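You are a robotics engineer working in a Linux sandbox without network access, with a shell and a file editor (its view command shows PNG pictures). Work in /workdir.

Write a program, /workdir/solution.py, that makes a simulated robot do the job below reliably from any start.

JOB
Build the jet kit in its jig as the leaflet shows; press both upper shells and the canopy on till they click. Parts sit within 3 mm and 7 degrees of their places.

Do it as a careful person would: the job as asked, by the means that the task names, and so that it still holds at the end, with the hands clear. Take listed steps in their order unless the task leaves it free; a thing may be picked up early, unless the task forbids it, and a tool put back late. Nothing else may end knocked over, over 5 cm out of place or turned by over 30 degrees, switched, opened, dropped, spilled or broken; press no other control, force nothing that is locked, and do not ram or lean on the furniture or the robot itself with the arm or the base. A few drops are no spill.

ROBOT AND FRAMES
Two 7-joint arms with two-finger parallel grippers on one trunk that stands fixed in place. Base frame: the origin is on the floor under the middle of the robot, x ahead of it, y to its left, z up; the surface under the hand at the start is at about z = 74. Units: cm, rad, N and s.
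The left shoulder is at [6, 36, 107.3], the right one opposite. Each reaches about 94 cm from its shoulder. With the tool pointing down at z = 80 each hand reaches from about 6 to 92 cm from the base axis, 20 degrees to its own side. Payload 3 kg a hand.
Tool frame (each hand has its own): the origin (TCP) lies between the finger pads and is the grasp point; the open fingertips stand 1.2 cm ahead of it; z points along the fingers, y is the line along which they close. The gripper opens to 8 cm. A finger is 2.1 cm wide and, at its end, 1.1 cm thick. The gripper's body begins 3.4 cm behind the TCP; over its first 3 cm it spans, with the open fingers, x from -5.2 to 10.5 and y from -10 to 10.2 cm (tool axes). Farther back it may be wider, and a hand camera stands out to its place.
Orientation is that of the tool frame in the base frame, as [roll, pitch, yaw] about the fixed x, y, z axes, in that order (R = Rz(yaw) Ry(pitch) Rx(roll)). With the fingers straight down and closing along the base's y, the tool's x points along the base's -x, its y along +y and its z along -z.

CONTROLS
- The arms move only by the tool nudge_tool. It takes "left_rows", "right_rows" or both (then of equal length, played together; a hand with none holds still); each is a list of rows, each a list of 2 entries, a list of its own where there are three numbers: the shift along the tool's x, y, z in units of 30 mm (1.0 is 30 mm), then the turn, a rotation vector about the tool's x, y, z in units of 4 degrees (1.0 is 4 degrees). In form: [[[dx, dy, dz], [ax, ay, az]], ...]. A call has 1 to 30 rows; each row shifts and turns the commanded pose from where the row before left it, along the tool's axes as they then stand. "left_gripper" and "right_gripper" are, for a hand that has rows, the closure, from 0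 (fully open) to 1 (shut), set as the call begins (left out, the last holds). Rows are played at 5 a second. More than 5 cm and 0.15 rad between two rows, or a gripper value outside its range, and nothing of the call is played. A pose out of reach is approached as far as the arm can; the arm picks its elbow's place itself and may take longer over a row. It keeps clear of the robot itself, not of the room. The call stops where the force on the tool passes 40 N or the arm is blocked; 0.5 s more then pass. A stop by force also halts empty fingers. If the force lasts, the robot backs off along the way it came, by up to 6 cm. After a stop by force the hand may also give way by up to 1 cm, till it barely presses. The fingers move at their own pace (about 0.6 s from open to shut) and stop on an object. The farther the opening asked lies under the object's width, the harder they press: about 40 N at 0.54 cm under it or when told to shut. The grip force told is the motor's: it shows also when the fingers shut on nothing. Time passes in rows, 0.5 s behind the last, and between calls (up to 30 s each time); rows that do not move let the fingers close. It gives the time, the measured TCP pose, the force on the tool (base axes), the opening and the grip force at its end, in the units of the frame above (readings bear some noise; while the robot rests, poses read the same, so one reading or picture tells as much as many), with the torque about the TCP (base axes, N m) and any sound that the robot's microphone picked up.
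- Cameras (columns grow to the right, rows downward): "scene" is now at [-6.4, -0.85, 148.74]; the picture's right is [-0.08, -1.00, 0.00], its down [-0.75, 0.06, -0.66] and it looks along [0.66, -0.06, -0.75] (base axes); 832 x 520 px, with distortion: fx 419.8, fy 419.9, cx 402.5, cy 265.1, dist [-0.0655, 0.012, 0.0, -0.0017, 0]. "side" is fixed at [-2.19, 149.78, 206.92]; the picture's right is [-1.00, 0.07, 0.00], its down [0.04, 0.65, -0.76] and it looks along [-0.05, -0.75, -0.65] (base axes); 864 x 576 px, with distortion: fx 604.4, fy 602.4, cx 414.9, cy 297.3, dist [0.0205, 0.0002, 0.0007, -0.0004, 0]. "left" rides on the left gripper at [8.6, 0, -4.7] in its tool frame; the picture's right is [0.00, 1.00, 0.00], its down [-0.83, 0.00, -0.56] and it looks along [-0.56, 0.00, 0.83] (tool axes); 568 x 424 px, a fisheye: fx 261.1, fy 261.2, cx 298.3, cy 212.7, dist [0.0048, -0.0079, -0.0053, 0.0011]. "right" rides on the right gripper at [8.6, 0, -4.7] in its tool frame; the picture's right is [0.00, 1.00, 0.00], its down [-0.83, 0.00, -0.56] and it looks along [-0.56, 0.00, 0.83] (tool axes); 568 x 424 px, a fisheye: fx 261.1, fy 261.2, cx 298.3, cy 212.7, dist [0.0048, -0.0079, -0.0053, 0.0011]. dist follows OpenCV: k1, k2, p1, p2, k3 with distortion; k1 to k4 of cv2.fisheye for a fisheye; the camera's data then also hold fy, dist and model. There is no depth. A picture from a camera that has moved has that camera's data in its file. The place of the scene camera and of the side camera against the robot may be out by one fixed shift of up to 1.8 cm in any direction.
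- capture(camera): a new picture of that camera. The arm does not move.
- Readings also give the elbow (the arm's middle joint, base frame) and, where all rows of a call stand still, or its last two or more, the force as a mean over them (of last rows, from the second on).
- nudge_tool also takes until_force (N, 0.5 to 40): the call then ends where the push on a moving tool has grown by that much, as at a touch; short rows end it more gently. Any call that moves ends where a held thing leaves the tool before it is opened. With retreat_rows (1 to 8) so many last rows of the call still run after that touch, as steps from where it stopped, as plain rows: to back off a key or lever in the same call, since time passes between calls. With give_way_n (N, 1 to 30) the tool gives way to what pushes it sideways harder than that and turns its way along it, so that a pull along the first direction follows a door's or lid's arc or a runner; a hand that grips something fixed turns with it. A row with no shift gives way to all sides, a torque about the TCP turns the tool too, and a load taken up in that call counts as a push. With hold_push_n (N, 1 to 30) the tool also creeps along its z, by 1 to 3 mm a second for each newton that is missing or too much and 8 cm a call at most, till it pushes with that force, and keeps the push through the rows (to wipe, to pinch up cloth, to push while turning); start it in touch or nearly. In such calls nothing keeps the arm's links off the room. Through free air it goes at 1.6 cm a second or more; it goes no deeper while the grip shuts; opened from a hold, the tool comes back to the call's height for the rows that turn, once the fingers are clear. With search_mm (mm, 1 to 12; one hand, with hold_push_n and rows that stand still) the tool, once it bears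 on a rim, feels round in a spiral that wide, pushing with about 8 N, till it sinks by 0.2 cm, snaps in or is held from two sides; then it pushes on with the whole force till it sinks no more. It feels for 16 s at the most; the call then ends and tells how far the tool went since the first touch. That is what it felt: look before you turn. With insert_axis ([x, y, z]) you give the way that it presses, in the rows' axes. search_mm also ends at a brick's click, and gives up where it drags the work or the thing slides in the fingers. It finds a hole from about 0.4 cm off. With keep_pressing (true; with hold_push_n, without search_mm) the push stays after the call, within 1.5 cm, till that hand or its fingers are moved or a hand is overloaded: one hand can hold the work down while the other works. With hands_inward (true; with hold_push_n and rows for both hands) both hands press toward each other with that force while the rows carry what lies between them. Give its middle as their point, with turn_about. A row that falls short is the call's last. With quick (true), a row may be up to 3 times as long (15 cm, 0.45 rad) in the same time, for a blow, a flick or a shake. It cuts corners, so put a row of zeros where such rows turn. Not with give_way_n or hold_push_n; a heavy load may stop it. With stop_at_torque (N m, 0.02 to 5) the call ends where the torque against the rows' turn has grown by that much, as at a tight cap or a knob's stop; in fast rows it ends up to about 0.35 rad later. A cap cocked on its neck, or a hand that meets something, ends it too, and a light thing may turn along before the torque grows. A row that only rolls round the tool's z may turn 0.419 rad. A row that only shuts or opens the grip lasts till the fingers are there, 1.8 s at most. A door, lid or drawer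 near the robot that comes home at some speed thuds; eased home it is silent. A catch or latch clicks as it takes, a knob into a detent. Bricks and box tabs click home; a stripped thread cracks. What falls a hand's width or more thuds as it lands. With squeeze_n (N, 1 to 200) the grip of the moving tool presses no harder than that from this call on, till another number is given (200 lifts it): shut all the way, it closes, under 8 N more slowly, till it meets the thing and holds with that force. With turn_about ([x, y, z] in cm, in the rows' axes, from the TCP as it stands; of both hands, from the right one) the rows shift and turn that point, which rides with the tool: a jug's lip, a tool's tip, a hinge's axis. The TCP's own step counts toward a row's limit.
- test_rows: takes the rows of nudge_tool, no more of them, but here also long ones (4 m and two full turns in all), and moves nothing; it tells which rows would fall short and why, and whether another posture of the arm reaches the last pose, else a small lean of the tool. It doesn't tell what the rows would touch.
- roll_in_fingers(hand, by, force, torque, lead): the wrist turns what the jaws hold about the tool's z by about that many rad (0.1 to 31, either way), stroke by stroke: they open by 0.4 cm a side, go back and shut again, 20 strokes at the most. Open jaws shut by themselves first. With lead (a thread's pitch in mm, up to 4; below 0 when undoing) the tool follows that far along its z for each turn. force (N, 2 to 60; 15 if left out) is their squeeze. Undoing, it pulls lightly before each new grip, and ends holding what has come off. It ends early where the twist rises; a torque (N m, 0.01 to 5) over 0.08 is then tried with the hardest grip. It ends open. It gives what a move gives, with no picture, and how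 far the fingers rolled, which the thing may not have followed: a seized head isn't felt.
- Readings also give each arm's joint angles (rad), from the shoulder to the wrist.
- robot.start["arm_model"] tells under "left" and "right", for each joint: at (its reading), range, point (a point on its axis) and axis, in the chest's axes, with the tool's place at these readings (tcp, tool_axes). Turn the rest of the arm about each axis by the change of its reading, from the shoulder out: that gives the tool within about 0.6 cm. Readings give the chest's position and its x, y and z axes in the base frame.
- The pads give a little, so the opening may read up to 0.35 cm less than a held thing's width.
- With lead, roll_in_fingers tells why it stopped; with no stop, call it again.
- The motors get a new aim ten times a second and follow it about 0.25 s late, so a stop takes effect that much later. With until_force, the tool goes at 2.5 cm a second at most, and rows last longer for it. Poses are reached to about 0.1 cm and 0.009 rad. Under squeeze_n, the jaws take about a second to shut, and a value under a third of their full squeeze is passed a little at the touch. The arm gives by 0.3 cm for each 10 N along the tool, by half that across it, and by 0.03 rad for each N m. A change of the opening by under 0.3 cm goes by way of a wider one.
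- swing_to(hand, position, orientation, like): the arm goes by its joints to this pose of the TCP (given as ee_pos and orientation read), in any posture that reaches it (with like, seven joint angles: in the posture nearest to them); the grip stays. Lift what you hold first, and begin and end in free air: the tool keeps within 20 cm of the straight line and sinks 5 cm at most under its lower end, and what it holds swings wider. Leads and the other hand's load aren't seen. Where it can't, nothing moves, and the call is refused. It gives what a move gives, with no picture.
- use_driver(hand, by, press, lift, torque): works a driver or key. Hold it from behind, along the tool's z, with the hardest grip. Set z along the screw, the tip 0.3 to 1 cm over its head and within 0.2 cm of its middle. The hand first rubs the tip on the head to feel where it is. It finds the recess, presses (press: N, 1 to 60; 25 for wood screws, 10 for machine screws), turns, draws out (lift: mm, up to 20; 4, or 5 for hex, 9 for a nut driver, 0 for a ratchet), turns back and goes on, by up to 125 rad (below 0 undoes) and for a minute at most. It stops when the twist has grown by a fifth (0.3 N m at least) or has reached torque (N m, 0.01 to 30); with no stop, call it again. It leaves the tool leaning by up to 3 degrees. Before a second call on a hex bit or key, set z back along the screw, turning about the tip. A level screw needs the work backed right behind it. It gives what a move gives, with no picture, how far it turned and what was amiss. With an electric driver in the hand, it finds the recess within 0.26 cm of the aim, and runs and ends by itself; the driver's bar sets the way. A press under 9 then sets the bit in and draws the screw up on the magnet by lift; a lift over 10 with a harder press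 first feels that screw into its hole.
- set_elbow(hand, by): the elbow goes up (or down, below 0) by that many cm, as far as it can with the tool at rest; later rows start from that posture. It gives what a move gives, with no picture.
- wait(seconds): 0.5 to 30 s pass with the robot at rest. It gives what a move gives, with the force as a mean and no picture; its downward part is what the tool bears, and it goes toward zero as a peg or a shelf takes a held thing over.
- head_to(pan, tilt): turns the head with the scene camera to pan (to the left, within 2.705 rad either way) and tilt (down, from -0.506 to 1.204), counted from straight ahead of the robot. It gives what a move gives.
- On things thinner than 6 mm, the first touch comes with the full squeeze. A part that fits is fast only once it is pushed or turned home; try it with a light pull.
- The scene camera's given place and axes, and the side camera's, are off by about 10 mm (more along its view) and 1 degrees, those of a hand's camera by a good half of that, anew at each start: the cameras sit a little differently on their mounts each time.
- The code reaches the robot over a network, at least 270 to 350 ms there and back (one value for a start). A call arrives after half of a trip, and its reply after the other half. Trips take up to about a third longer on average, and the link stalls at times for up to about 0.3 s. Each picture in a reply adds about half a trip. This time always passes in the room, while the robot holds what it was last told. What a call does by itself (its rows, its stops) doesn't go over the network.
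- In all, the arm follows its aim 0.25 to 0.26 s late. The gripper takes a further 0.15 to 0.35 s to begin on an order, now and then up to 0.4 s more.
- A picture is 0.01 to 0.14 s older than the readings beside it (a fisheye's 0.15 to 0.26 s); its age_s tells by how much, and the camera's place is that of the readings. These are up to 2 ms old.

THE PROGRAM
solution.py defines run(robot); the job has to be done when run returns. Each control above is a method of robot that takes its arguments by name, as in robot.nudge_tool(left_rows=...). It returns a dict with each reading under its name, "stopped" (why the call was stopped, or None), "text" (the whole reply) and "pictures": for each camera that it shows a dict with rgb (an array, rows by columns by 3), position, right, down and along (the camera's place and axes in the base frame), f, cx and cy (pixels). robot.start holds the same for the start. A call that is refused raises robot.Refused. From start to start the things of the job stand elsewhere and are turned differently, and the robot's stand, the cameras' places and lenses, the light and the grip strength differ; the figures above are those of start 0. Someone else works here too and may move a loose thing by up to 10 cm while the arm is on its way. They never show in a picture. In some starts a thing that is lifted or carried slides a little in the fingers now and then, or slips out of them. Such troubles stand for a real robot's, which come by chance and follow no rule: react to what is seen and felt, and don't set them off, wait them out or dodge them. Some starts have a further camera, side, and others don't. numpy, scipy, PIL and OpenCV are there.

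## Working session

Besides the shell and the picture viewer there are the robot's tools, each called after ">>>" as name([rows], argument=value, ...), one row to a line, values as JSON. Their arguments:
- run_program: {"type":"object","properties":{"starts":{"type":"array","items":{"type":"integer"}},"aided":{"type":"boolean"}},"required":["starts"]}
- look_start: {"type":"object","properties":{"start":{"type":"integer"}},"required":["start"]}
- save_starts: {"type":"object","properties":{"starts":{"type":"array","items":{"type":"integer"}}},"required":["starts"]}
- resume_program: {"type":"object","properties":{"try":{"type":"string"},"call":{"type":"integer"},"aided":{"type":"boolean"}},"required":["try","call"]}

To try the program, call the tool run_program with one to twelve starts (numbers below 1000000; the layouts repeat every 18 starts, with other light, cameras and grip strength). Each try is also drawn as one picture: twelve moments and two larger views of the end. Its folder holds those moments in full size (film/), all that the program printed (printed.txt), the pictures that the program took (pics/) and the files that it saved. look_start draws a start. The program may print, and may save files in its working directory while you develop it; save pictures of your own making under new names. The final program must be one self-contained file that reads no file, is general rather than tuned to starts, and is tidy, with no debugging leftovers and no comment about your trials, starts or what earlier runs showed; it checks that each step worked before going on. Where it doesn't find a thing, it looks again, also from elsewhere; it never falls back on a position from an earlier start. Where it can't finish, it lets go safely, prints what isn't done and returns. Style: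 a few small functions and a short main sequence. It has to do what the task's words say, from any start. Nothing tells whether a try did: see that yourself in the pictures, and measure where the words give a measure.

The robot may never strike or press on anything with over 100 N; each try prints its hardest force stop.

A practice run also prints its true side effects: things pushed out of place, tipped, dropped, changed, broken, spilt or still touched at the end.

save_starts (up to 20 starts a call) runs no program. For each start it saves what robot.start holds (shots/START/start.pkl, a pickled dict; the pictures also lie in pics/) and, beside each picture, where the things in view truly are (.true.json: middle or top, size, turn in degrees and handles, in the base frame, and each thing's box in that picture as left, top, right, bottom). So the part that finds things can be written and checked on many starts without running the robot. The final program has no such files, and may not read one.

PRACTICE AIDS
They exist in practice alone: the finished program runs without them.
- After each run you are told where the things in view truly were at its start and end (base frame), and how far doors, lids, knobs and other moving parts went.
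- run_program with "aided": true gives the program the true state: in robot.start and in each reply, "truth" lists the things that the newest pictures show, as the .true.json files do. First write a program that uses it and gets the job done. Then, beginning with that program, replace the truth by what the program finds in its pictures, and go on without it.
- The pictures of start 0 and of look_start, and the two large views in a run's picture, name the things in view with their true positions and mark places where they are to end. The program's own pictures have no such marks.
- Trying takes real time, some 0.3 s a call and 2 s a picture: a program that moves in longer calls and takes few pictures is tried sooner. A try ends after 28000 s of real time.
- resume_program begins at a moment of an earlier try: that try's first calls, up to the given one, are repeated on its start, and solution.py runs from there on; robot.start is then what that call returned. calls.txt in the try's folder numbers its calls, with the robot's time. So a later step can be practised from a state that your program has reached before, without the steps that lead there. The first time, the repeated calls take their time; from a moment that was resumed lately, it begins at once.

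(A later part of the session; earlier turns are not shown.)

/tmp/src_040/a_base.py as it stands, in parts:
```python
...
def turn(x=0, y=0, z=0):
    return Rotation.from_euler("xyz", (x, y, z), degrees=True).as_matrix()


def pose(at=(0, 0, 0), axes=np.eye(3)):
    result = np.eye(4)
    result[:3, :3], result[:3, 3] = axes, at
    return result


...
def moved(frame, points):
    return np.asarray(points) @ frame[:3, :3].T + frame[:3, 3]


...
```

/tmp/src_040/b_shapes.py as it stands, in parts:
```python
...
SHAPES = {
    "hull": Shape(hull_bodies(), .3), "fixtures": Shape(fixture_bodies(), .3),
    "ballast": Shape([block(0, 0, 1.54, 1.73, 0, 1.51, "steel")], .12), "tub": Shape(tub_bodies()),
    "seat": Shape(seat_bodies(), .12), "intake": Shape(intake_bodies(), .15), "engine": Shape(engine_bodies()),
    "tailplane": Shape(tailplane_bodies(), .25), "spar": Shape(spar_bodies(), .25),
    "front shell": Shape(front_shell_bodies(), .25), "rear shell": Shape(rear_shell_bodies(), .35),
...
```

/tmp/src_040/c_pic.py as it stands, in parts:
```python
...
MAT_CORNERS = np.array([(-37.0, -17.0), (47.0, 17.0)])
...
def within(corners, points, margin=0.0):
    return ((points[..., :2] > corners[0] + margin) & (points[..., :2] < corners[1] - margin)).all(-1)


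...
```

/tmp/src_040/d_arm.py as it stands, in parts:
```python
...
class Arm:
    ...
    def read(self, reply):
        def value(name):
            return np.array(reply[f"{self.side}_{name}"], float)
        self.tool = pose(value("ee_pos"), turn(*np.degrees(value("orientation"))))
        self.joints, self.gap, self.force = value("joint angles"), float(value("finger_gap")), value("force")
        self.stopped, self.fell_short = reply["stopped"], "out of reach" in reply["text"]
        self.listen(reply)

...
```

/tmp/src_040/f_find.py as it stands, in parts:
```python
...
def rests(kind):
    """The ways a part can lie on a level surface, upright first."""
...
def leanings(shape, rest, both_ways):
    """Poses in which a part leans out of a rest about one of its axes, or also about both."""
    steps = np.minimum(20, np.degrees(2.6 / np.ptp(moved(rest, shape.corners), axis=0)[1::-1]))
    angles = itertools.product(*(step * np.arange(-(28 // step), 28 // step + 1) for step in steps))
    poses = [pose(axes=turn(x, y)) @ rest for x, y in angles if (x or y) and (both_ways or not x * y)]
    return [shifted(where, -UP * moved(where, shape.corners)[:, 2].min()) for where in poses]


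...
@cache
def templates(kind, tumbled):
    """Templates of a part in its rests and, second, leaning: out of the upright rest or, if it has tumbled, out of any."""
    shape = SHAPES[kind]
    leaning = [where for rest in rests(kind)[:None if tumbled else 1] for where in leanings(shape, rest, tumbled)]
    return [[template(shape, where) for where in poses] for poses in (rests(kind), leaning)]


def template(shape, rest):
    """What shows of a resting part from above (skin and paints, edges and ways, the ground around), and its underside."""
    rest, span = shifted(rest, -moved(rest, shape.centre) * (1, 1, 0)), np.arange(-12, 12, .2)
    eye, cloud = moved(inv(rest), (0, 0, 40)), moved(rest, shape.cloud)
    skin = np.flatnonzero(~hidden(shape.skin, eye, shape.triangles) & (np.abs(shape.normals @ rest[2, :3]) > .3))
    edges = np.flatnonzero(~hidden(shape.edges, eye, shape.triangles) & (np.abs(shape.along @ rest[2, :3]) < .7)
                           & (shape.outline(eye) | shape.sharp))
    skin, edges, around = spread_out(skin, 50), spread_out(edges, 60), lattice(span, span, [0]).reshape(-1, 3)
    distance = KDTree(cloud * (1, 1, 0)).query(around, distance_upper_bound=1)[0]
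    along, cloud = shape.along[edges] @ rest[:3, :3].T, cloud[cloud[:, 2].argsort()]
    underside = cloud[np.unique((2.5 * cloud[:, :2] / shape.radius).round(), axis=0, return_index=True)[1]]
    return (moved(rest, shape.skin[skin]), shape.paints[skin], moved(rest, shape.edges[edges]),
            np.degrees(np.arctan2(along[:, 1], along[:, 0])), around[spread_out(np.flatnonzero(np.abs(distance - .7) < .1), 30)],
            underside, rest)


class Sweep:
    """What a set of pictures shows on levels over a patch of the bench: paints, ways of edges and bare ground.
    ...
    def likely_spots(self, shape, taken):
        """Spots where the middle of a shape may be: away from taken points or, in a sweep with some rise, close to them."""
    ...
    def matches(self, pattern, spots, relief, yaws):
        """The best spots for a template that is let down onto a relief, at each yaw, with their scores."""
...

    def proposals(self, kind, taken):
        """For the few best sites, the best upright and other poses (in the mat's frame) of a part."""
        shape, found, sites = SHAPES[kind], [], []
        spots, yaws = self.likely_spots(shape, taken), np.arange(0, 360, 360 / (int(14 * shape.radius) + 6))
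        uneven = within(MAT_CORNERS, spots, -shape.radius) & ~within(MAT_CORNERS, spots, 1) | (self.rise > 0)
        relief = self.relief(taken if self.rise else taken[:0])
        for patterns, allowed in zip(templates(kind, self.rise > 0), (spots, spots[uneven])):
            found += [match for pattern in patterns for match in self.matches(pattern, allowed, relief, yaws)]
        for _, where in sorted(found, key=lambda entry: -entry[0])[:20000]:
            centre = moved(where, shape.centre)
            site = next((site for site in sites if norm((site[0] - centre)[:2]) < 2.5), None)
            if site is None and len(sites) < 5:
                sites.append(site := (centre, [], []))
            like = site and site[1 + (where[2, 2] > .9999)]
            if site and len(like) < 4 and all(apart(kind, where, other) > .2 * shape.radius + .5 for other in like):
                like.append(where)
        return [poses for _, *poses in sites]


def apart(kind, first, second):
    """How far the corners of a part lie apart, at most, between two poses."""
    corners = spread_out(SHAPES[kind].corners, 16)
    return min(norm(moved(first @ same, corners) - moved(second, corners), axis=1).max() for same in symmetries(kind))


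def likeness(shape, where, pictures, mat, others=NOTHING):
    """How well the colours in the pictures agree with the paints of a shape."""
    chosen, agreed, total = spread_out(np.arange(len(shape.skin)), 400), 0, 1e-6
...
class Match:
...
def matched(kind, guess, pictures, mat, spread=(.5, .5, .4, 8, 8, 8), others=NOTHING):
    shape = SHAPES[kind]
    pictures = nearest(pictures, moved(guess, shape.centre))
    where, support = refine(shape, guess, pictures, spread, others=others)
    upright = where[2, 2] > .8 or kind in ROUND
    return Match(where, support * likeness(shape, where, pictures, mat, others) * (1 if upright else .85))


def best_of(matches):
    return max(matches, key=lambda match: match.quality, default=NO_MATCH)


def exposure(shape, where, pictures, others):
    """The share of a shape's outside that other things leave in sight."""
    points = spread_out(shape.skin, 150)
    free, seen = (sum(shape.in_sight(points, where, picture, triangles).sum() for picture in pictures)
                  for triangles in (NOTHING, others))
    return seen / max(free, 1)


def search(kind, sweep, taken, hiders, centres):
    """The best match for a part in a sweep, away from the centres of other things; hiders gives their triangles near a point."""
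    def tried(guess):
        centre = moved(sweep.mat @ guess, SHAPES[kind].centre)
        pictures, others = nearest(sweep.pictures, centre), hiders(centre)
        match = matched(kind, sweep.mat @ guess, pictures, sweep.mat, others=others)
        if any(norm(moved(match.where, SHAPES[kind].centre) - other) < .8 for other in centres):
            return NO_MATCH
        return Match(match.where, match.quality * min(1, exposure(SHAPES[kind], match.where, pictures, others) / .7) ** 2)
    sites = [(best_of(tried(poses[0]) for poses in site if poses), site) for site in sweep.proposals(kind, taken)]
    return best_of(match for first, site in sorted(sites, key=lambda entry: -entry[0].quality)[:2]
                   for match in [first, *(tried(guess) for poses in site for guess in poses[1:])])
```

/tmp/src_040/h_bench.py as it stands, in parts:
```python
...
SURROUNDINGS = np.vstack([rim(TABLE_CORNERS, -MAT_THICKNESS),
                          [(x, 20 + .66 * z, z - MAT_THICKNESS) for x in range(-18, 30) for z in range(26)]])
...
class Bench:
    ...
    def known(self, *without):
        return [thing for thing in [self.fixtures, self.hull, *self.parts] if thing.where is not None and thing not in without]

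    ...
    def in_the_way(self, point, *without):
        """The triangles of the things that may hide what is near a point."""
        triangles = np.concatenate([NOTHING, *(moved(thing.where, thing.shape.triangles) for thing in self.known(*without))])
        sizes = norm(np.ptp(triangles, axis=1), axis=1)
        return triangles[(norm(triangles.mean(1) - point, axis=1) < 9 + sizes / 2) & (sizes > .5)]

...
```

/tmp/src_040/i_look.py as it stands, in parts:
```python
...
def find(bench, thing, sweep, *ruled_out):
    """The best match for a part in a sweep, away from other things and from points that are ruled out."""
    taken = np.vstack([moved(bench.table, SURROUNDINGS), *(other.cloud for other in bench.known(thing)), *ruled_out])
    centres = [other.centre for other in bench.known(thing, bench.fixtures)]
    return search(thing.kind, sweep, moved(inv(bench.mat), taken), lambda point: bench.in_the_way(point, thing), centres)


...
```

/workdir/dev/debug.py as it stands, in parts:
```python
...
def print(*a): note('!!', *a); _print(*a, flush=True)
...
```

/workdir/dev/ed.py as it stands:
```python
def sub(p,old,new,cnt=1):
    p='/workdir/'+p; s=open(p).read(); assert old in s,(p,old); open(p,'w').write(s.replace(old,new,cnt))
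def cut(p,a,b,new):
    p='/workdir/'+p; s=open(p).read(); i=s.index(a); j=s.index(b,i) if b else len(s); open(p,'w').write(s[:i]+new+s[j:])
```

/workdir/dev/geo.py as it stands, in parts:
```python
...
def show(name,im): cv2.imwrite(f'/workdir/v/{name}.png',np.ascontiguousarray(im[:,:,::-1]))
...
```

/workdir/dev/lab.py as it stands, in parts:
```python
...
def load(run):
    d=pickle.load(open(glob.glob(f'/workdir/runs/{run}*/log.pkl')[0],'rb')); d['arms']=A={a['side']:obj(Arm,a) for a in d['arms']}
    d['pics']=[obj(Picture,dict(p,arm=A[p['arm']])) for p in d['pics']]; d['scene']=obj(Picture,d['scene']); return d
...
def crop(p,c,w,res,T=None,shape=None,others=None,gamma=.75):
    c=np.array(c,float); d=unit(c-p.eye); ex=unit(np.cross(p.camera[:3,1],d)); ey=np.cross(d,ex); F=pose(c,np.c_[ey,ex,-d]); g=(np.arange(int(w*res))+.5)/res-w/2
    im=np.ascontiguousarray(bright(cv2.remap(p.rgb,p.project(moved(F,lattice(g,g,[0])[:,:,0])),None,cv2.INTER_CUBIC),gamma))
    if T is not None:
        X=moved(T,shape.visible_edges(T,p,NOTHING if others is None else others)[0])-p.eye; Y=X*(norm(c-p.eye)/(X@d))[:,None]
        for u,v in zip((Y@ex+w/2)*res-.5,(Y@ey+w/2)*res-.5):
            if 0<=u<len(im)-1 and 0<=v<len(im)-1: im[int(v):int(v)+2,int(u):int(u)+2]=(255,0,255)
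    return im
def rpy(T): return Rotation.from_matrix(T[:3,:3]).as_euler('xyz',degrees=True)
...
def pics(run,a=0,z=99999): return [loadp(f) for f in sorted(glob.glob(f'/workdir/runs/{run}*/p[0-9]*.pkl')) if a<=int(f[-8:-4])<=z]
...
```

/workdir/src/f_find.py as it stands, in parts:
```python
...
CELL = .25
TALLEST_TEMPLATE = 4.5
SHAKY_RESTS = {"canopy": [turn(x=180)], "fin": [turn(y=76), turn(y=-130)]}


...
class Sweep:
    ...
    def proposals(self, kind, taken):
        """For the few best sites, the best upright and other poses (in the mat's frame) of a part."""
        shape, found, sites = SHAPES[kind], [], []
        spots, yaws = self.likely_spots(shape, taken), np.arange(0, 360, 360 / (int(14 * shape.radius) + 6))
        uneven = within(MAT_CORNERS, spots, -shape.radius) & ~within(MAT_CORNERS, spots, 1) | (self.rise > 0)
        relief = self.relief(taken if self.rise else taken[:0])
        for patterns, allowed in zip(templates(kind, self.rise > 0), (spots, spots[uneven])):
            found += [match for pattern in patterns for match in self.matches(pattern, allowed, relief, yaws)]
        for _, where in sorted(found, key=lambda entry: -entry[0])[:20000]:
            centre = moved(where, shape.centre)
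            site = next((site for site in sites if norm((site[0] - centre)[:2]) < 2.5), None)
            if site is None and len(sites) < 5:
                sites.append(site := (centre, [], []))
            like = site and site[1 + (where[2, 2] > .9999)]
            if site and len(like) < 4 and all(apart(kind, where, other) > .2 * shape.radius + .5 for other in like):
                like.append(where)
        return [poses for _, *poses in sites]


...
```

```bash
cd /workdir; cat src/m_main.py
```

```text
# ---------------------------------------------------------------- making room

def move(bench, thing, plan):
    pick(bench, thing, plan)
    put_down(bench, plan.arm, plan.goal)


def shove(bench, thing):
    """Move a part that no grip can take with the shut fingers: push it from behind, or press on it and draw it along."""
    for way, tools, on_top in shoves(bench, thing):
        with suppress(NoRoom):
            arm, tool = bench.easiest([tool for tool in tools if all(norm((tool - old)[:3, 3]) > .8 for old in bench.shoved)], 0)
            bench.shoved.append(tool)
            note("shove", thing.kind, on_top, way, moved(inv(bench.mat), tool[:3, 3]))
            bench.travel(arm, shifted(tool, 4 * UP), opening=0)
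            arm.home_in(shifted(tool, 3 * UP))
            touched = arm.feel(-(3 + 1.2 * on_top) * UP, 3, .2)
            if on_top and touched:
                arm.lean(-UP, 3, np.linspace(-2, SHOVE, 22).clip(0)[:, None] * (way @ arm.tool[:3, :3]), until_force=15)
            elif not on_top and not touched:
                arm.feel(SHOVE * way, 5, .3)
            note("shoved", touched, (arm.tool - tool)[:3, 3], arm.force)
            thing.where = shifted(thing.where, way * max(0, (arm.tool - tool)[:3, 3] @ way - .6))
            bench.doubt = thing.centre
            return arm.follow(between(arm.aim, shifted(arm.aim, 4 * UP - way * (not on_top)), 4))
    raise Trouble(f"no hand can get at the {thing.kind}")


def make_way(bench, thing, step):
    """Do something for a part that no hand can take to a good place: draw the mat nearer, or shove the part."""
    if can_pull(bench) and max(bench.reach_to(thing.centre), bench.reach_to(bench.place(step)[:3, 3])) > 72:
        pull_mat(bench)
    else:
        shove(bench, thing)


def set_aside(bench, thing):
    """Lay a part in an open place; False if it could only be helped on a little."""
    locate(bench, thing)
    step = next(step for step in LEAFLET if step.kind == thing.kind)
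    if plan := interim_plan(bench, thing, thing.where, step):
        move(bench, thing, plan)
    else:
        make_way(bench, thing, step)
    return bool(plan)


def lying_under(bench, step):
    """The loose parts that lie under the place of a part that stands out from the hull."""
    outline = KDTree(moved(bench.place(step), SHAPES[step.kind].cloud)[:, :2])
    return [thing for thing in bench.loose() if thing.kind != step.kind and not bench.on_jet(thing.where, thing.shape)
            and outline.query(thing.cloud[:, :2])[0].min() < .4 and thing.cloud[:, 2].max() > bench.mat[2, 3] + DECK - .5]


def jet_is_far(bench):
    """Whether the far wing would be beyond the reach of an upright hand."""
    step = next(step for step in LEAFLET if step.kind == "starboard wing")
    spot = moved(bench.place(step) @ pose(-np.array(step.way) * (step.depth + 1)), PINCHES[step.kind][0].middle)
    return bench.reach_to(spot) > 84.5


def can_pull(bench):
    return not bench.pulled and not any(thing.step for thing in bench.parts if thing.kind == "spar")


def drag_mat(bench, arm, distance):
    """Slide the mat along its y axis with a hand that has a hold on it, and measure where it has got to."""
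    begun = arm.tool
    arm.feel(bench.mat[:3, 1] * distance, 30, .5)
    bench.shift_mat(shifted(bench.mat, (arm.tool - begun)[:3, 3] * (1, 1, 0)))
    note("dragged", difference(begun, arm.tool), arm.force)


def pull_mat(bench):
    """Draw the mat nearer by the hull's empty spar socket, once the parts in its way lie on it."""
    swept = np.array([MAT_CORNERS[0] - (.5, MAT_PULL), (MAT_CORNERS[1, 0] + .5, MAT_CORNERS[0, 1] + MAT_PULL)])
    for thing in bench.loose():
        if not bench.rides_on_mat(thing) and within(swept, moved(inv(bench.mat), thing.cloud)).any():
            locate(bench, thing)
            plan = interim_plan(bench, thing, thing.where, next(step for step in LEAFLET if step.kind == thing.kind))
            if not plan:
                raise Trouble(f"the {thing.kind} lies in the mat's way")
            move(bench, thing, plan)
    look_at_jet(bench, moved(bench.hull.where, SPAR_SOCKET), 13)
    arm = grasp_hull(bench, bench.hull.where, SPAR_SOCKET, SPAR_SOCKET_WIDTH)
    drag_mat(bench, arm, -MAT_PULL)
    release_hull(arm)
    look_at_jet(bench, moved(bench.hull.where, SPAR_SOCKET), 22)
    bench.pulled = norm((bench.mat - bench.table)[:3, 3]) > .7 * MAT_PULL


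def push_mat_back(bench):
    """Slide the mat toward where it lay, with two fingertips against its near edge; True if it is there already."""
    distance = -moved(inv(bench.table), bench.mat[:3, 3])[1]
    if distance < 1:
        return True
    beside = (5, MAT_CORNERS[0, 1] - 2.2, FINGERTIP + .35 - MAT_THICKNESS)
    arm, tool = bench.easiest([bench.mat @ pose(beside, turn(x=5) @ turn(z=yaw) @ FINGERS_DOWN) for yaw in (-90, 90)], FULL_OPENING)
    bench.travel(arm, shifted(tool, 6 * UP), opening=FULL_OPENING)
    if not arm.feel(-6 * UP, 4, .5) and arm.feel(2 * bench.mat[:3, 1], 3):
        drag_mat(bench, arm, distance)
    arm.glide(shifted(arm.aim, -1.5 * bench.mat[:3, 1]), 1)
    arm.glide(shifted(arm.aim, 7 * UP), 2)
    look_at_jet(bench, moved(bench.hull.where, SPAR_SOCKET), 24)
    return False


# ---------------------------------------------------------------- the job

def persist(bench, tries, action, *arguments):
    """Repeat an action till it reports success, and recover from each mishap; False if it never does."""
    for _ in range(tries):
        try:
            if action(bench, *arguments):
                return True
        except Lost:
            raise
        except (Trouble, ValueError, LookupError, bench.robot.Refused) as trouble:
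            print(f"Trying again, as {trouble}.")
            recover(bench)
    return False


def take_up(bench, thing, step):
    """Get a part into a hand that can fit it, and give that hand's plan; None if the part could only be helped on a little."""
    if plan := fitting_plan(bench, thing, thing.where, step):
        note("plan", plan)
        pick(bench, thing, plan)
        return plan
    relay = relay_plans(bench, thing, step) if thing.where[2, 2] < -.5 else None
    if not relay and (interim := interim_plan(bench, thing, thing.where, step)):
        note("via", thing.kind, interim)
        move(bench, thing, interim)
    elif relay := relay or relay_plans(bench, thing, step):
        note("relay", thing.kind, *relay)
        first, plan = relay
        pick(bench, thing, first)
        hand_over(bench, first.arm, plan)
    else:
        make_way(bench, thing, step)
    return plan


def attempt(bench, thing, step):
    """One move toward fitting a part; True once it is seen to sit in its place."""
    if bench.doubt is not None:
        point, bench.doubt = bench.doubt, None
        review(bench, point)
        if norm((point - bench.place(step)[:3, 3])[:2]) < 8:
            look_at_place(bench, step)
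    press_latches(bench)
    if step.kind == "tailplane" and can_pull(bench) and jet_is_far(bench):
        pull_mat(bench)
    if not all(set_aside(bench, other) for other in lying_under(bench, step)):
        return False
    if step.host == "spar" and not (thing.where is not None and bench.on_jet(thing.where, thing.shape)):
        sight_spar(bench, step)
    locate(bench, thing)
    if is_home(bench, step, thing.where):
        return True
    if not (step.kind == "nozzle" and is_home(bench, step, thing.where, out=step.depth - .7)):
        plan = take_up(bench, thing, step)
        if not plan:
            return False
        insert(bench, plan, step)
    if step.kind == "nozzle":
        push_nozzle(bench, thing)
        return inspect(bench, thing, step, out=.12)
    return inspect(bench, thing, step)


def fit(bench, step):
    """Fit the part of a step; of like parts, the one that lies nearest to its place."""
    if bench.is_done(step):
        return
    spare = [thing for thing in bench.parts if thing.kind == step.kind and not thing.step]
    thing = min(spare, key=lambda thing: np.inf if thing.where is None else norm(thing.centre - bench.place(step)[:3, 3]))
    if not persist(bench, 14, attempt, thing, step):
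        raise Trouble(f"the {step.kind} could not be fitted")
    thing.step = step
    for arm in bench.arms:
        arm.mishaps.clear()


def audit(bench, steps):
    """Look over the jet and count the parts of some steps that no longer sit right as loose; True if all do."""
    pictures = [picture for x in (-6, 13) for picture in look_at_jet(bench, moved(bench.hull.where, (x, 0, 4)), 16)]
    shaken = [thing for thing in bench.parts
              if thing.step in steps and not thing.step.clicks and not seen_home(bench, thing, thing.step, pictures, .12)]
    for thing in shaken:
        print(f"The {thing.kind} needs a closer look.")
        thing.step = None
    return not shaken


def build(bench, steps):
    for _ in range(2):
        for step in steps:
            fit(bench, step)
        persist(bench, 3, press_latches)
        if audit(bench, steps):
            return
    for step in steps:
        fit(bench, step)


def run(robot):
    bench = Bench(robot)
    try:
        if not persist(bench, 3, survey):
            raise Trouble("the bench could not be made out")
        build(bench, INSIDE)
        build(bench, OUTSIDE)
        print("The jet is built.")
    except Trouble as trouble:
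        missing = [thing.kind for thing in bench.parts if not thing.step]
        print(f"Stopped, as {trouble}. Not fitted: {', '.join(missing) or 'nothing'}.")
    with suppress(Trouble):
        if not persist(bench, 5, push_mat_back):
            print("The mat is not quite back in its place.")
        for arm in bench.arms:
            bench.park(arm)
```

```bash
cd /workdir; cat > /tmp/t141.py <<'E'
exec(open('/workdir/dev/lab.py').read())
P=pics('040_start141',684,690); b=P[-1].bench
th=[t for t in b.parts if t.kind=='fin']
for t in th: print(t.where is not None and moved(inv(b.mat),t.where[:3,3]))
thing=th[0]
true_c=np.array([39.3,-38.2,75.4])
print('true',moved(inv(b.mat),true_c))
s=SHAPES['fin']; mid=(s.corners.min(0)+s.corners.max(0))/2
others=b.in_the_way(true_c,thing)
best=[]
for yaw in range(0,360,20):
  for roll in (-100,-80,80,100):
    R=turn(z=yaw)@turn(x=roll); g=pose(true_c-R@mid,R)
    m=matched('fin',g,P,b.mat,others=others); best.append(m)
m=best_of(best)
for _ in range(3): m=best_of([m,matched('fin',m.where,P,b.mat,others=others)])
print(m.quality,rpy(inv(b.mat)@m.where),moved(inv(b.mat)@m.where,s.centre),exposure(s,m.where,P,others))
pickle.dump(m.where,open('/tmp/w141.pkl','wb'))
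centre=np.r_[moved(thing.where,s.centre)[:2],75]; patch=moved(inv(b.mat),centre)[:2]+[[-13],[13]]
for rise in (0,6):
    sw=Sweep(P,b.mat,patch,rise=rise); f=find(b,thing,sw); print(rise,f.quality,moved(inv(b.mat)@f.where,s.centre))
show('a',np.hstack([crop(p,true_c,14,25,m.where,s,others) for p in P]))
E
OMP_NUM_THREADS=1 python3 /tmp/t141.py
```

```text
[33.35 -3.62  0.01]
[ 41.35 -12.95  -0.  ]
true [ 43.11 -11.21   0.4 ]
0.33547880490686016 [101.7  -12.49  33.75] [ 43.23 -10.78   0.63] 0.9652777777777778
0 0.006685402047427953 [ 21.28 -16.84   2.5 ]
6 0.045760874759276995 [ 41.02 -13.45   3.  ]
```

```bash
cd /workdir; for s in 142 143 144 145 146 147 148; do echo == $s; grep -E "(misfit|touch|settle|rub) fin|--- 1[234]" runs/040_start$s/notes.txt | awk '/touch/{t=$0;next} /misfit/{if(t!="")print t; t=""; print; next} {print}' | cut -c1-110 | grep -v "misfit fin \[2[0-9]"; done
```

```text
== 142
560 --- 12 fin
592 touch fin [-0.08 -0.00 0.08|-0.1 0.2 0.2] (0.0 3.0 -0.4)
600 misfit fin [-0.01 0.01 0.04|0.8 -0.5 1.8]
600 --- 13 fin
665 touch fin [0.07 -0.02 0.45|0.3 0.2 -0.0] (0.1 0.5 2.6)
727 touch fin [-0.14 0.03 0.02|0.1 0.2 -0.0] (-0.1 -0.1 1.3)
735 misfit fin [-0.00 0.14 0.03|-2.5 -1.0 0.8]
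735 --- 14 canopy
1082 misfit fin [-0.19 -0.18 0.05|4.4 -0.6 -0.2]
1082 misfit fin [-0.21 -0.07 0.01|3.7 -0.7 -0.0]
== 143
602 --- 12 fin
640 touch fin [-0.03 0.10 0.07|-0.1 -0.1 -0.1] (-0.7 -0.8 0.7)
648 misfit fin [-0.01 0.01 0.04|1.1 -0.6 0.5]
648 --- 13 fin
676 touch fin [0.05 -0.03 0.07|0.1 -0.2 -0.2] (-0.1 0.5 1.1)
684 misfit fin [-0.02 0.16 0.03|-3.0 -0.3 1.1]
684 --- 14 canopy
1057 misfit fin [-0.16 0.06 0.05|0.5 -0.5 0.0]
1057 misfit fin [-0.13 0.30 0.06|-4.7 -1.1 -0.4]
== 144
625 --- 12 fin
654 touch fin [-0.09 -0.01 0.04|-0.0 0.1 -0.1] (0.3 0.1 0.4)
662 misfit fin [-0.07 -0.03 0.06|1.2 -0.5 1.1]
662 --- 13 fin
688 touch fin [-0.08 0.07 0.05|-0.3 -0.3 0.4] (-0.3 0.3 0.0)
696 misfit fin [-0.10 -0.16 0.09|4.6 -0.6 1.4]
696 --- 14 canopy
1042 misfit fin [-0.09 -0.17 0.04|1.0 -0.5 0.8]
1042 misfit fin [-0.14 -0.11 0.08|1.3 -0.4 0.3]
== 145
592 --- 12 fin
622 touch fin [0.03 0.01 0.08|0.3 -0.2 -0.2] (0.4 -0.2 1.2)
630 misfit fin [-0.03 0.19 0.02|-2.9 -0.3 1.1]
630 --- 13 fin
659 touch fin [-0.02 0.04 0.03|-0.0 0.1 -0.4] (-0.1 0.2 0.7)
667 misfit fin [-0.05 -0.04 0.09|0.5 -0.5 -0.2]
667 --- 14 canopy
992 misfit fin [-0.14 0.00 0.09|0.3 -0.6 0.6]
992 misfit fin [-0.11 0.25 0.11|-3.9 -1.1 0.5]
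== 146
601 --- 12 fin
629 touch fin [-0.01 0.08 0.04|0.1 0.0 -0.0] (-0.1 0.7 2.1)
637 misfit fin [-0.02 0.15 0.10|-3.5 -0.7 0.6]
637 --- 13 fin
661 touch fin [0.06 0.08 0.08|0.3 -0.2 0.3] (-0.4 0.6 -0.1)
669 misfit fin [-0.01 0.06 0.11|1.2 -0.6 1.7]
669 --- 14 canopy
1043 misfit fin [-0.09 0.22 0.07|-4.3 0.1 0.2]
1043 misfit fin [-0.07 0.09 0.04|0.4 -1.0 0.2]
== 147
642 --- 12 fin
674 touch fin [0.10 -0.12 0.04|-0.1 -0.2 -0.0] (0.2 0.6 0.8)
682 misfit fin [-0.05 -0.00 0.10|-0.6 -0.2 0.5]
682 --- 13 fin
710 touch fin [-0.04 0.13 0.03|-0.3 0.3 -0.2] (-0.9 0.3 1.3)
718 misfit fin [-0.08 0.03 0.08|0.7 -0.3 0.5]
718 --- 14 canopy
1037 misfit fin [-0.23 0.01 0.02|1.7 -0.0 1.2]
1037 misfit fin [-0.28 0.22 0.06|-3.4 0.1 0.9]
== 148
553 --- 12 fin
585 touch fin [-0.06 -0.06 0.32|0.1 0.3 -0.1] (0.5 2.6 0.3)
593 misfit fin [-0.06 -0.04 0.04|-0.2 -0.7 0.0]
593 --- 13 fin
622 touch fin [-0.07 0.08 0.03|0.3 -0.1 -0.2] (0.8 1.0 0.6)
630 misfit fin [-0.04 0.11 0.07|-2.3 -0.6 0.4]
630 --- 14 canopy
952 misfit fin [-0.20 -0.11 0.04|0.3 -0.9 0.2]
952 misfit fin [-0.15 0.13 0.06|-3.3 -0.3 0.1]
```

```bash
cd /workdir; cat src/d_arm.py; grep -n "def fin\|def rear_shell" -A14 src/b_shapes.py | head -70; ls runs/040_start142 | grep -v "^p[0-9]" 
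```

```text
# ---------------------------------------------------------------- arms

STILL = [[0, 0, 0], [0, 0, 0]]
FULL_OPENING = 8.0
PALM = np.array([((-2.1, -10.2, -11), (2.1, 10.2, -3.4)), ((-5.3, -1.6, -11), (0, 1.6, -4.4)),
                 ((0, -1.5, -8.5), (11, 1.5, -4.8)), ((-4.4, -4.4, -24), (4.4, 4.4, -9))])


class Arm:
    """One arm with its gripper and its hand camera."""

    def __init__(self, robot, side, sounds):
        self.robot, self.side, self.sounds = robot, side, sounds
        self.model = {key: np.array(value, float) for key, value in robot.start["arm_model"][side].items()}
        self.chest = pose(robot.start["chest position"], np.transpose(robot.start["chest axes"]))
        self.shoulder = moved(self.chest, self.model["point"][0])
        self.parking = pose(self.shoulder + (36, 0, 30), turn(y=150))
        self.load = self.held = self.imprint = self.plan = None
        self.mishaps = []
        self.read(robot.start)
        self.aim = self.tool
        self.given_mount = inv(self.tool) @ given_camera(robot.start["pictures"][side])
        self.mount = self.given_mount

    def read(self, reply):
        def value(name):
            return np.array(reply[f"{self.side}_{name}"], float)
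        self.tool = pose(value("ee_pos"), turn(*np.degrees(value("orientation"))))
        self.joints, self.gap, self.force = value("joint angles"), float(value("finger_gap")), value("force")
        self.stopped, self.fell_short = reply["stopped"], "out of reach" in reply["text"]
        self.listen(reply)

    def listen(self, reply):
        """Note the snap of a latch that takes and the pop of one that lets go."""
        for line in reply["text"].splitlines():
            self.sounds += re.findall("snap|pop", line) if line.startswith("heard") else []

    def chain(self, joints):
        """Tool poses, joint points and joint axes for rows of joint angles."""
        frames, points, axes = np.tile(self.chest, (len(joints), 1, 1)), [], []
        for axis, point, angle in zip(unit(self.model["axis"]), self.model["point"], (joints - self.model["at"]).T):
            points.append(frames[:, :3] @ np.r_[point, 1])
            axes.append(frames[:, :3, :3] @ axis)
            step = np.tile(np.eye(4), (len(joints), 1, 1))
            step[:, :3, :3] = Rotation.from_rotvec(angle[:, None] * axis).as_matrix()
            step[:, :3, 3] = point - step[:, :3, :3] @ point
            frames = frames @ step
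        return frames @ pose(self.model["tcp"], self.model["tool_axes"].T), np.stack(points, 1), np.stack(axes, 1)

    def postures(self, tools):
        """Elbow-up joint angles for tool poses, and how strained each is (infinite if out of reach)."""
        tools = np.array(tools)
        low, high = self.model["range"].T + [[.15], [-.15]]
        low[3] = .7
        out = tools[:, :3, 3] - 21 * tools[:, :3, 2] - self.shoulder
        joints = np.tile([0, .4, 0, 1.7, 0, 1, (low[6] + high[6]) / 2], (len(tools), 1))
        joints[:, 0] = np.arctan2(out[:, 1], out[:, 0]) * self.model["axis"][0, 2]
        now, _, axes = self.chain(joints)
        joints[:, 6] += dot(axes[:, 6], Rotation.from_matrix(tools[:, :3, :3] @ now[:, :3, :3].mT).as_rotvec())
        for damping in np.geomspace(100, .01, 14):
            upright = np.diag([0, 0, .02, 0, .002, 0, 0]) * (damping > .05)
            joints = np.clip(joints, low, high)
            now, points, axes = self.chain(joints)
            error = np.c_[tools[:, :3, 3] - now[:, :3, 3],
                          30 * Rotation.from_matrix(tools[:, :3, :3] @ now[:, :3, :3].mT).as_rotvec()]
            slope = np.concatenate([np.cross(axes, now[:, None, :3, 3] - points), 30 * axes], 2)
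            step = np.linalg.solve(slope @ slope.mT + upright + damping * np.eye(7),
                                   slope @ error[..., None] - (joints @ upright)[..., None])[..., 0]
            joints = joints + np.clip(step, -.4, .4)
        room = np.minimum(joints - low, high - joints)
        strain = (np.clip(1 - room / .4, 0, None) ** 2).sum(1) + .3 * joints[:, 2] ** 2
        for tool in self.mishaps:
            strain += 1.5 * ((norm((tools - tool)[:, :3, 3], axis=1) < 7) & (norm((tools - tool)[:, :3, :3], axis=(1, 2)) < .6))
        return joints, np.where((norm(error, axis=1) < .05) & (room.min(1) > -.01) & self.off_robot(tools), strain, np.inf)

    def off_robot(self, tools):
        """For which tool poses the hand keeps off the robot's platform and the columns under its shoulders."""
        frames, shoulder = inv(self.chest) @ tools, self.model["point"][0]
        x, y, z = np.moveaxis(frames[:, :3, :3] @ box_corners(PALM).reshape(-1, 3).T + frames[:, :3, 3:], 1, 0)
        return ~((x < 22) & (z < -30) | (np.hypot(x - shoulder[0], np.abs(y) - abs(shoulder[1])) < 14) & (z < 12)).any(1)

    def play(self, rows, opening=None, **options):
        if opening is not None:
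            options[f"{self.side}_gripper"] = float(np.clip(1 - opening / FULL_OPENING, 0, 1))
        self.read(self.robot.nudge_tool(**{f"{self.side}_rows": rows}, **options))

    def follow(self, path, rest=1, **options):
        """Take the tool through these poses, a row each; False if it was stopped or fell short on the way."""
        path = path or [self.aim]
        steps = [difference(a, b) for a, b in zip([self.aim] + path, path)]
        rows = [[(step[:3] / 3).tolist(), (np.degrees(step[3:]) / 4).tolist()] for step in steps] + [STILL] * rest
        for first in range(0, len(rows), 30):
            self.play(rows[first:first + 30], **options)
            if self.stopped or self.fell_short:
                self.aim = self.tool
                return False
        self.aim = path[-1]
        return True

    def glide(self, target, stride=4.0, **options):
        step = difference(self.aim, target)
        count = int(max(norm(step[:3]) / stride, norm(step[3:]) / .13)) + 1
        return self.follow(between(self.aim, target, count), **options)

    def home_in(self, target, radius=0.0):
        """Take the tool to a pose close by; work off what the joints fall short, and the drift of a long way."""
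        self.glide(target, stride=1.5)
        for _ in range(4):
            error = difference(self.tool, target)
            if self.stopped or norm(error[:3]) + radius * norm(error[3:]) < .05 + .004 * radius or norm(error[:3]) > 1.5:
                break
            if norm(error[:3]) > .25:
                self.aim = pose(self.tool[:3, 3], self.aim[:3, :3])
            self.follow([self.aim @ twist(error)])
        if self.stopped or norm(difference(self.tool, target)[:3]) > .4:
            raise Trouble(f"the {self.side} hand cannot get to its place")

    def feel(self, shift, force, stride=.15):
        """Move by a shift till something resists with that force; True if something did."""
        self.glide(shifted(self.aim, shift), stride, rest=0, until_force=force)
        return bool(self.stopped)

    def lean(self, way, force, shifts, **options):
        """Keep pressing along a way while the tool goes through some shifts in its own axes."""
        self.follow([self.aim @ pose(shift) for shift in shifts], rest=0, hold_push_n=force,
                    insert_axis=(way @ self.tool[:3, :3]).tolist(), **options)
        self.aim = self.tool

    def set_fingers(self, opening, **options):
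        self.play([STILL] * 3, opening, **options)

    def swing(self, target):
        """Go by the joints to a pose in free air."""
        (joints,), _ = self.postures([target])
        try:
            self.read(self.robot.swing_to(hand=self.side, position=target[:3, 3].tolist(), like=joints.tolist(),
                                          orientation=Rotation.from_matrix(target[:3, :3]).as_euler("xyz").tolist()))
        except self.robot.Refused:
            return False
        arrived = not self.stopped and norm((target - self.tool)[:3, 3]) < .7
        self.aim = target if arrived else self.tool
        return arrived

    def picture(self):
        reply = self.robot.capture(camera=self.side)
        self.listen(reply)
        return Picture(reply["pictures"][self.side], self)
221:def rear_shell_bodies():
222-    def half_width(x):
223-        return np.interp(x, (14.6, 18.15), (4.29, 3.85))
224-
225-    def roof(x, height):
226-        inner = half_width(x) - 1
227-        rise = np.degrees(np.arcsin((1.5 / height) ** (1 / .37)))
228-        return arch(x, half_width(x), height, .37, 0, (rise, 180 - rise), 11) + [
229-            (x, -inner, 1.5), (x, -inner, 2.4), (x, inner, 2.4), (x, inner, 1.5)]
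230-
231-    skirts = [loft([[(x, half_width(x) - d, z) for d, z in ((0, low), (.05, 1.5), (1, 1.5), (1, low))] for x in ends], "grey")
232-              for *ends, low in ((0, 3.87, 0), (3.87, 6.15, 1.3), (6.15, 14.8, 0), (14.8, 18.15, .9))]
233-    spine = [arch(x, w, h, .54, 2.6, count=11)
234-             for x, w, h in ((0, 1.2, 1.54), (3, 1.2, 1.52), (6, 1.15, 1.3), (9.5, 1, 1.05), (13.6, .55, .36))]
235-    return [loft([roof(0, 2.8), roof(14.6, 2.77), roof(18.15, 2.65)], "grey"), loft(spine, "grey"),
--
247:def fin_bodies():
248-    blade = [[(x, y, z) for x, y in aerofoil(lead, trail, t)] for lead, trail, t, z in ((-2.59, 2.63, .2, .93), (1.55, 3.82, .12, 5.82))]
249-    return [loft(blade, "rust"), block(0, 0, 3.1, .34, 0, .93, "rust"),
250-            plate([(-.53, 2.23), (1.49, 2.23), (1.75, 2.97), (.05, 2.97)], .21, "wood")]
251-
252-
253-def wing_bodies():
254-    stations = ((0, -3.54, 3.9, .41), (4, -1.64, 4.71, .4), (10.41, 2.1, 5.75, .16), (11.42, 2.68, 5.91, .14))
255-    return [loft([[(x, y, z) for x, z in aerofoil(lead, trail, t)] for y, lead, trail, t in stations], ["grey", "grey", "orange"])]
256-
257-
258-def engine_bodies():
259-    profile = [(-3.32, .82), (-3.07, 1), (-1.2, 1), (-1.15, .9), (-.45, .9), (.2, 1), (3.04, 1), (3.32, .85)]
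260-    return [turned(profile, ["steel"] * 3 + ["brass"] * 4)]
261-
calls.txt
film
film.png
notes.txt
pics
printed.txt
replies.txt
s00.pkl
s01.pkl
s02.pkl
s03.pkl
s04.pkl
s05.pkl
s06.pkl
s07.pkl
s08.pkl
s09.pkl
s10.pkl
s11.pkl
s12.pkl
s13.pkl
s14.pkl
s15.pkl
s16.pkl
s17.pkl
s18.pkl
s19.pkl
solution.py
```

```bash
cd /workdir; cat dev/ed.py
cat > /tmp/e1.py <<'E'
exec(open('/workdir/dev/ed.py').read())
sub('f_find','''        relief = self.relief(taken if self.rise else taken[:0])
        for patterns, allowed in zip(templates(kind, self.rise > 0), (spots, spots[uneven])):
            found += [match for pattern in patterns for match in self.matches(pattern, allowed, relief, yaws)]
''','''        for top in (LOW_THINGS, np.inf) if self.rise else (-np.inf,):
            relief = self.relief(taken[taken[:, 2] < top])
            for patterns, allowed in zip(templates(kind, self.rise > 0), (spots, spots[uneven])):
                found += [match for pattern in patterns for match in self.matches(pattern, allowed, relief, yaws)]
''')
sub('f_find','TALLEST_TEMPLATE = 4.5\n','TALLEST_TEMPLATE = 4.5\nLOW_THINGS = 1.3\n')
E
python3 /tmp/e1.py; grep -n "def fixture" -A16 src/b_shapes.py; time OMP_NUM_THREADS=1 python3 /tmp/t141.py
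```

```text
def sub(p,old,new,cnt=1):
    p='/workdir/'+p; s=open(p).read(); assert old in s,(p,old); open(p,'w').write(s.replace(old,new,cnt))
def cut(p,a,b,new):
    p='/workdir/'+p; s=open(p).read(); i=s.index(a); j=s.index(b,i) if b else len(s); open(p,'w').write(s[:i]+new+s[j:])
165:def fixture_bodies():
166-    """The jig and the rests, in the mat's frame."""
167-    jig = both_sides(block(-6.55, 2.25, 1.7, .55, 0, 2.4, "wood"), block(-4.7, 3.4, .8, 1.45, 0, 2.4, "wood"),
168-                     *(block(x, 4.67, 1.7, .6, 0, 2.4, "wood") for x in (-.55, 12.45)))
169-    rails = [block(x, y + side * offset, length, width, 0, height, "wood")
170-             for x, y, length, offset, width, height in
171-             ((11.2, -11, 5.2, 1.15, .25, .5), (21, -11, 5.2, 1.15, .25, .5), (28.6, -12.47, 1.6, 1.28, .25, .5),
172-              (34.4, -12.47, 1.6, 1.28, .25, .5), (41.4, -8.15, 4, .4, .4, .9), (41.4, -12.95, 4, .4, .4, .9),
173-              (-16.6, -13.03, 1.6, 1.75, .3, .8)) for side in (-1, 1)]
174-    bars = [block(x, y, 6.4, .8, 0, 1.3, "black") for x, y in ((30.3, 6), (30.3, 11.8), (40.3, 7.6), (40.3, 1.7))]
175-    return jig + rails + bars + [block(19.45, 0, .85, 3.2, 0, 2.4, "wood")]
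176-
177-
178-def tub_bodies():
179-    return [block(0, 0, 5.91, 2.5, 0, .18, "olive")] + [
180-        body for x in (-1.4, 1.4) for body in (pocket(x, 0, (2.68, 2.58), (1.71, 1.63), .18, 1.57, "olive", .35),
181-                                               block(x - 1.05, 0, .31, 1.94, 1.57, 2.14, "iron"),
[33.35 -3.62  0.01]
[ 41.35 -12.95  -0.  ]
true [ 43.11 -11.21   0.4 ]
0.33547880490686016 [101.7  -12.49  33.75] [ 43.23 -10.78   0.63] 0.9652777777777778
0 0.006685402047427953 [ 21.28 -16.84   2.5 ]
6 0.045760874759276995 [ 41.02 -13.45   3.  ]Traceback (most recent call last):
  File "/tmp/e1.py", line 2, in <module>
    sub('f_find','''        relief = self.relief(taken if self.rise else taken[:0])
    ~~~^^^^^^^^^^^^^^^^^^^^^^^^^^^^^^^^^^^^^^^^^^^^^^^^^^^^^^^^^^^^^^^^^^^^^^^^^^^^
            for patterns, allowed in zip(templates(kind, self.rise > 0), (spots, spots[uneven])):
            ^^^^^^^^^^^^^^^^^^^^^^^^^^^^^^^^^^^^^^^^^^^^^^^^^^^^^^^^^^^^^^^^^^^^^^^^^^^^^^^^^^^^^
    ...<4 lines>...
                    found += [match for pattern in patterns for match in self.matches(pattern, allowed, relief, yaws)]
                    ^^^^^^^^^^^^^^^^^^^^^^^^^^^^^^^^^^^^^^^^^^^^^^^^^^^^^^^^^^^^^^^^^^^^^^^^^^^^^^^^^^^^^^^^^^^^^^^^^^
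    ''')
    ^^^^
  File "<string>", line 2, in sub
FileNotFoundError: [Errno 2] No such file or directory: '/workdir/f_find'

real	0m29.070s
user	0m24.078s
sys	0m3.857s
```

```bash
cd /workdir; sed -i "s/sub('f_find'/sub('src\/f_find.py'/; s/LOW_THINGS = 1.3/LOW_THINGS = 1.4/" /tmp/e1.py; python3 /tmp/e1.py; time OMP_NUM_THREADS=1 python3 /tmp/t141.py
```

```text
[33.35 -3.62  0.01]
[ 41.35 -12.95  -0.  ]
true [ 43.11 -11.21   0.4 ]
0.33547880490686016 [101.7  -12.49  33.75] [ 43.23 -10.78   0.63] 0.9652777777777778
0 0.006685402047427953 [ 21.28 -16.84   2.5 ]
6 0.05907392210966927 [ 40.75 -13.28   3.86]
real	0m40.004s
user	0m36.872s
sys	0m3.030s
```

```bash
cd /workdir; cat > /tmp/t141b.py <<'E'
exec(open('/workdir/dev/lab.py').read())
P=pics('040_start141',684,690); b=P[-1].bench
thing=[t for t in b.parts if t.kind=='fin'][0]; s=SHAPES['fin']
W=pickle.load(open('/tmp/w141.pkl','rb')); Wm=inv(b.mat)@W
centre=np.r_[moved(thing.where,s.centre)[:2],75]; patch=moved(inv(b.mat),centre)[:2]+[[-13],[13]]
print([moved(inv(b.mat),p.eye).round(0) for p in P])
sw=Sweep(P,b.mat,patch,rise=6)
taken=moved(inv(b.mat),np.vstack([moved(b.table, SURROUNDINGS), *(o.cloud for o in b.known(thing))]))
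for site in sw.proposals('fin',taken):
    print([[ (moved(w,s.centre).round(1),rpy(w).round(0), round(apart('fin',w,Wm),1)) for w in poses[:2]] for poses in site])
spots=sw.likely_spots(s,taken); c=moved(Wm,s.centre); near=spots[norm(spots[:,:2]-c[:2],axis=1)<1]
print(len(spots),len(near))
yaws=np.arange(0,360,360/(int(14*s.radius)+6))
for top in (1.4,99):
  relief=sw.relief(taken[taken[:,2]<top]); res=[]
  for pats in templates('fin',True):
    for pat in pats: res+=list(sw.matches(pat,near,relief,yaws))
  res.sort(key=lambda e:-e[0]); print(top,[(round(float(q),2),round(apart('fin',w,Wm),1)) for q,w in res[:6]], min((round(apart('fin',w,Wm),1),round(float(q),2)) for q,w in res))
  res=[]
  for pats in templates('fin',True):
    for pat in pats: res+=list(sw.matches(pat,spots,relief,yaws))
  res.sort(key=lambda e:-e[0]); print('all',[(round(float(q),2),moved(w,s.centre).round(0)) for q,w in res[:400:50]])
E
OMP_NUM_THREADS=1 python3 /tmp/t141b.py
```

```text
[array([45.,  3., 21.]), array([ 36., -16.,  21.]), array([22., -0., 21.]), array([34., -4., 23.])]
[[(array([ 22.5, -12.7,   3.2]), array([  0., -20.,  -5.]), np.float64(24.4)), (array([ 23.3, -12.7,   2.6]), array([  0.,  76., 172.]), np.float64(28.1))], [(array([ 22.8, -12.7,   2.6]), array([ 0.,  0., -5.]), np.float64(22.8)), (array([ 22.3, -10.4,   5.6]), array([  0.,   0., -16.]), np.float64(24.2))]]
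[[(array([ 26. , -16.4,   2.6]), array([  0.,  20., 177.]), np.float64(26.0)), (array([ 27. , -16.4,   2.1]), array([   0.,   76., -177.]), np.float64(24.8))], [(array([ 28.3, -16.4,   2.6]), array([0., 0., 0.]), np.float64(17.9)), (array([ 25.5, -16.4,   2.6]), array([0., 0., 0.]), np.float64(20.5))]]
[[(array([ 42.3, -13.4,   3.2]), array([180.,  84.,   8.]), np.float64(8.4)), (array([ 41.3, -13.4,   3.1]), array([   0.,   76., -172.]), np.float64(10.3))], [(array([ 41.8, -13.7,   3.1]), array([ 0.,  0., 11.]), np.float64(6.8)), (array([ 42. , -12.9,   3.6]), array([0., 0., 0.]), np.float64(7.1))]]
[[(array([47. ,  3.3,  2.2]), array([  0., -20.,  91.]), np.float64(17.7)), (array([46.8,  5.8,  3.2]), array([  0., -20.,  86.]), np.float64(20.4))], [(array([46.8,  4.1,  2.6]), array([ 0.,  0., 86.]), np.float64(19.5)), (array([46.8,  4.1,  2.6]), array([  0.,   0., -86.]), np.float64(20.3))]]
[[(array([ 23.3, -16.4,   2.6]), array([  0.,  20., 177.]), np.float64(28.7)), (array([ 21.5, -16.4,   2.7]), array([180., -69.,  -3.]), np.float64(24.6))], [(array([ 21.5, -16.4,   2.6]), array([  0.,   0., 177.]), np.float64(29.7)), (array([ 23. , -16.4,   2.6]), array([  0.,   0., 172.]), np.float64(28.2))]]
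9613 50
1.4 [(2.23, np.float64(1.2)), (2.17, np.float64(1.5)), (2.13, np.float64(1.6)), (2.12, np.float64(1.1)), (2.12, np.float64(0.5)), (2.1, np.float64(1.5))] (np.float64(0.5), 2.12)
all [(2.64, array([ 23., -13.,   3.])), (2.23, array([ 42., -12.,   3.])), (2.18, array([ 23., -13.,   3.])), (2.12, array([47.,  5.,  3.])), (2.09, array([ 22., -11.,   2.])), (2.06, array([45., -9.,  3.])), (2.04, array([47.,  9.,  3.])), (2.02, array([ 29., -16.,   2.]))]
99 [(2.23, np.float64(1.2)), (2.15, np.float64(1.5)), (2.13, np.float64(1.6)), (2.12, np.float64(1.1)), (2.12, np.float64(0.5)), (2.06, np.float64(0.6))] (np.float64(0.5), 2.12)
all [(2.64, array([ 23., -13.,   3.])), (2.2, array([ 42., -13.,   4.])), (2.13, array([ 42., -12.,   2.])), (2.09, array([ 41., -13.,   3.])), (2.06, array([ 43., -14.,   3.])), (2.04, array([ 30., -16.,   3.])), (2.02, array([ 42., -12.,   6.])), (1.99, array([ 44., -11.,   1.]))]
```

```bash
cd /workdir; cp /tmp/src_040/f_find.py src/f_find.py; cat > /tmp/e2.py <<'E'
exec(open('/workdir/dev/ed.py').read())
F='src/f_find.py'
cut(F,'@cache\ndef templates','def template(shape','''@cache
def templates(kind, tumbled):
    """For each rest of a part its template, and those that lean out of it: for the upright rest or, if it has tumbled, for any."""
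    shape = SHAPES[kind]
    return [(template(shape, rest), [template(shape, where) for where in leanings(shape, rest, tumbled) if tumbled or not count])
            for count, rest in enumerate(rests(kind))]


''')
cut(F,'    def proposals(','def apart(','''    def proposals(self, kind, taken):
        """For each rest of a part its few best sites, each with some poses (in the mat's frame)."""
        shape, sites = SHAPES[kind], []
        spots, yaws = self.likely_spots(shape, taken), np.arange(0, 360, 360 / (int(14 * shape.radius) + 6))
        uneven = within(MAT_CORNERS, spots, -shape.radius) & ~within(MAT_CORNERS, spots, 1) | (self.rise > 0)
        relief = self.relief(taken if self.rise else taken[:0])
        for flat, leaning in templates(kind, self.rise > 0):
            for patterns, allowed in (([flat], spots), (leaning, spots[uneven])):
                found = [match for pattern in patterns for match in self.matches(pattern, allowed, relief, yaws)]
                sites += best_sites(kind, found, 3 if sites else 5)
        return sites


def best_sites(kind, found, count):
    """Scored poses of a part gathered into the best sites, with up to four different poses at each."""
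    shape, sites = SHAPES[kind], []
    for _, where in sorted(found, key=lambda entry: -entry[0])[:3000]:
        centre = moved(where, shape.centre)
        poses = next((poses for middle, poses in sites if norm((middle - centre)[:2]) < 2.5), None)
        if poses is None and len(sites) < count:
            sites.append((centre, [where]))
        elif poses and len(poses) < 4 and all(apart(kind, where, other) > .2 * shape.radius + .5 for other in poses):
            poses.append(where)
    return [poses for _, poses in sites]


''')
cut(F,'    sites = [(best_of(tried',None,'''    sites = sorted(((tried(first), others) for first, *others in sweep.proposals(kind, taken)), key=lambda site: -site[0].quality)
    return best_of(match for first, guesses in sites[:4] for match in [first, *map(tried, guesses)])
''')
E
python3 /tmp/e2.py; time OMP_NUM_THREADS=1 python3 /tmp/t141.py; grep -h -c "wide " runs/03[6-9]_start*/notes.txt | tr '\n' ' '
```

```text
[33.35 -3.62  0.01]
[ 41.35 -12.95  -0.  ]
true [ 43.11 -11.21   0.4 ]
0.33547880490686016 [101.7  -12.49  33.75] [ 43.23 -10.78   0.63] 0.9652777777777778
0 0.3087680391796721 [ 43.3  -10.75   0.55]
6 0.3287320946714366 [ 43.24 -10.78   0.64]
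21 10 45 83 15 11 19 52 0 9 33 24 26 8 2 17 67 12 16 14 16 3 
real	0m28.020s
user	0m25.292s
sys	0m2.284s
```

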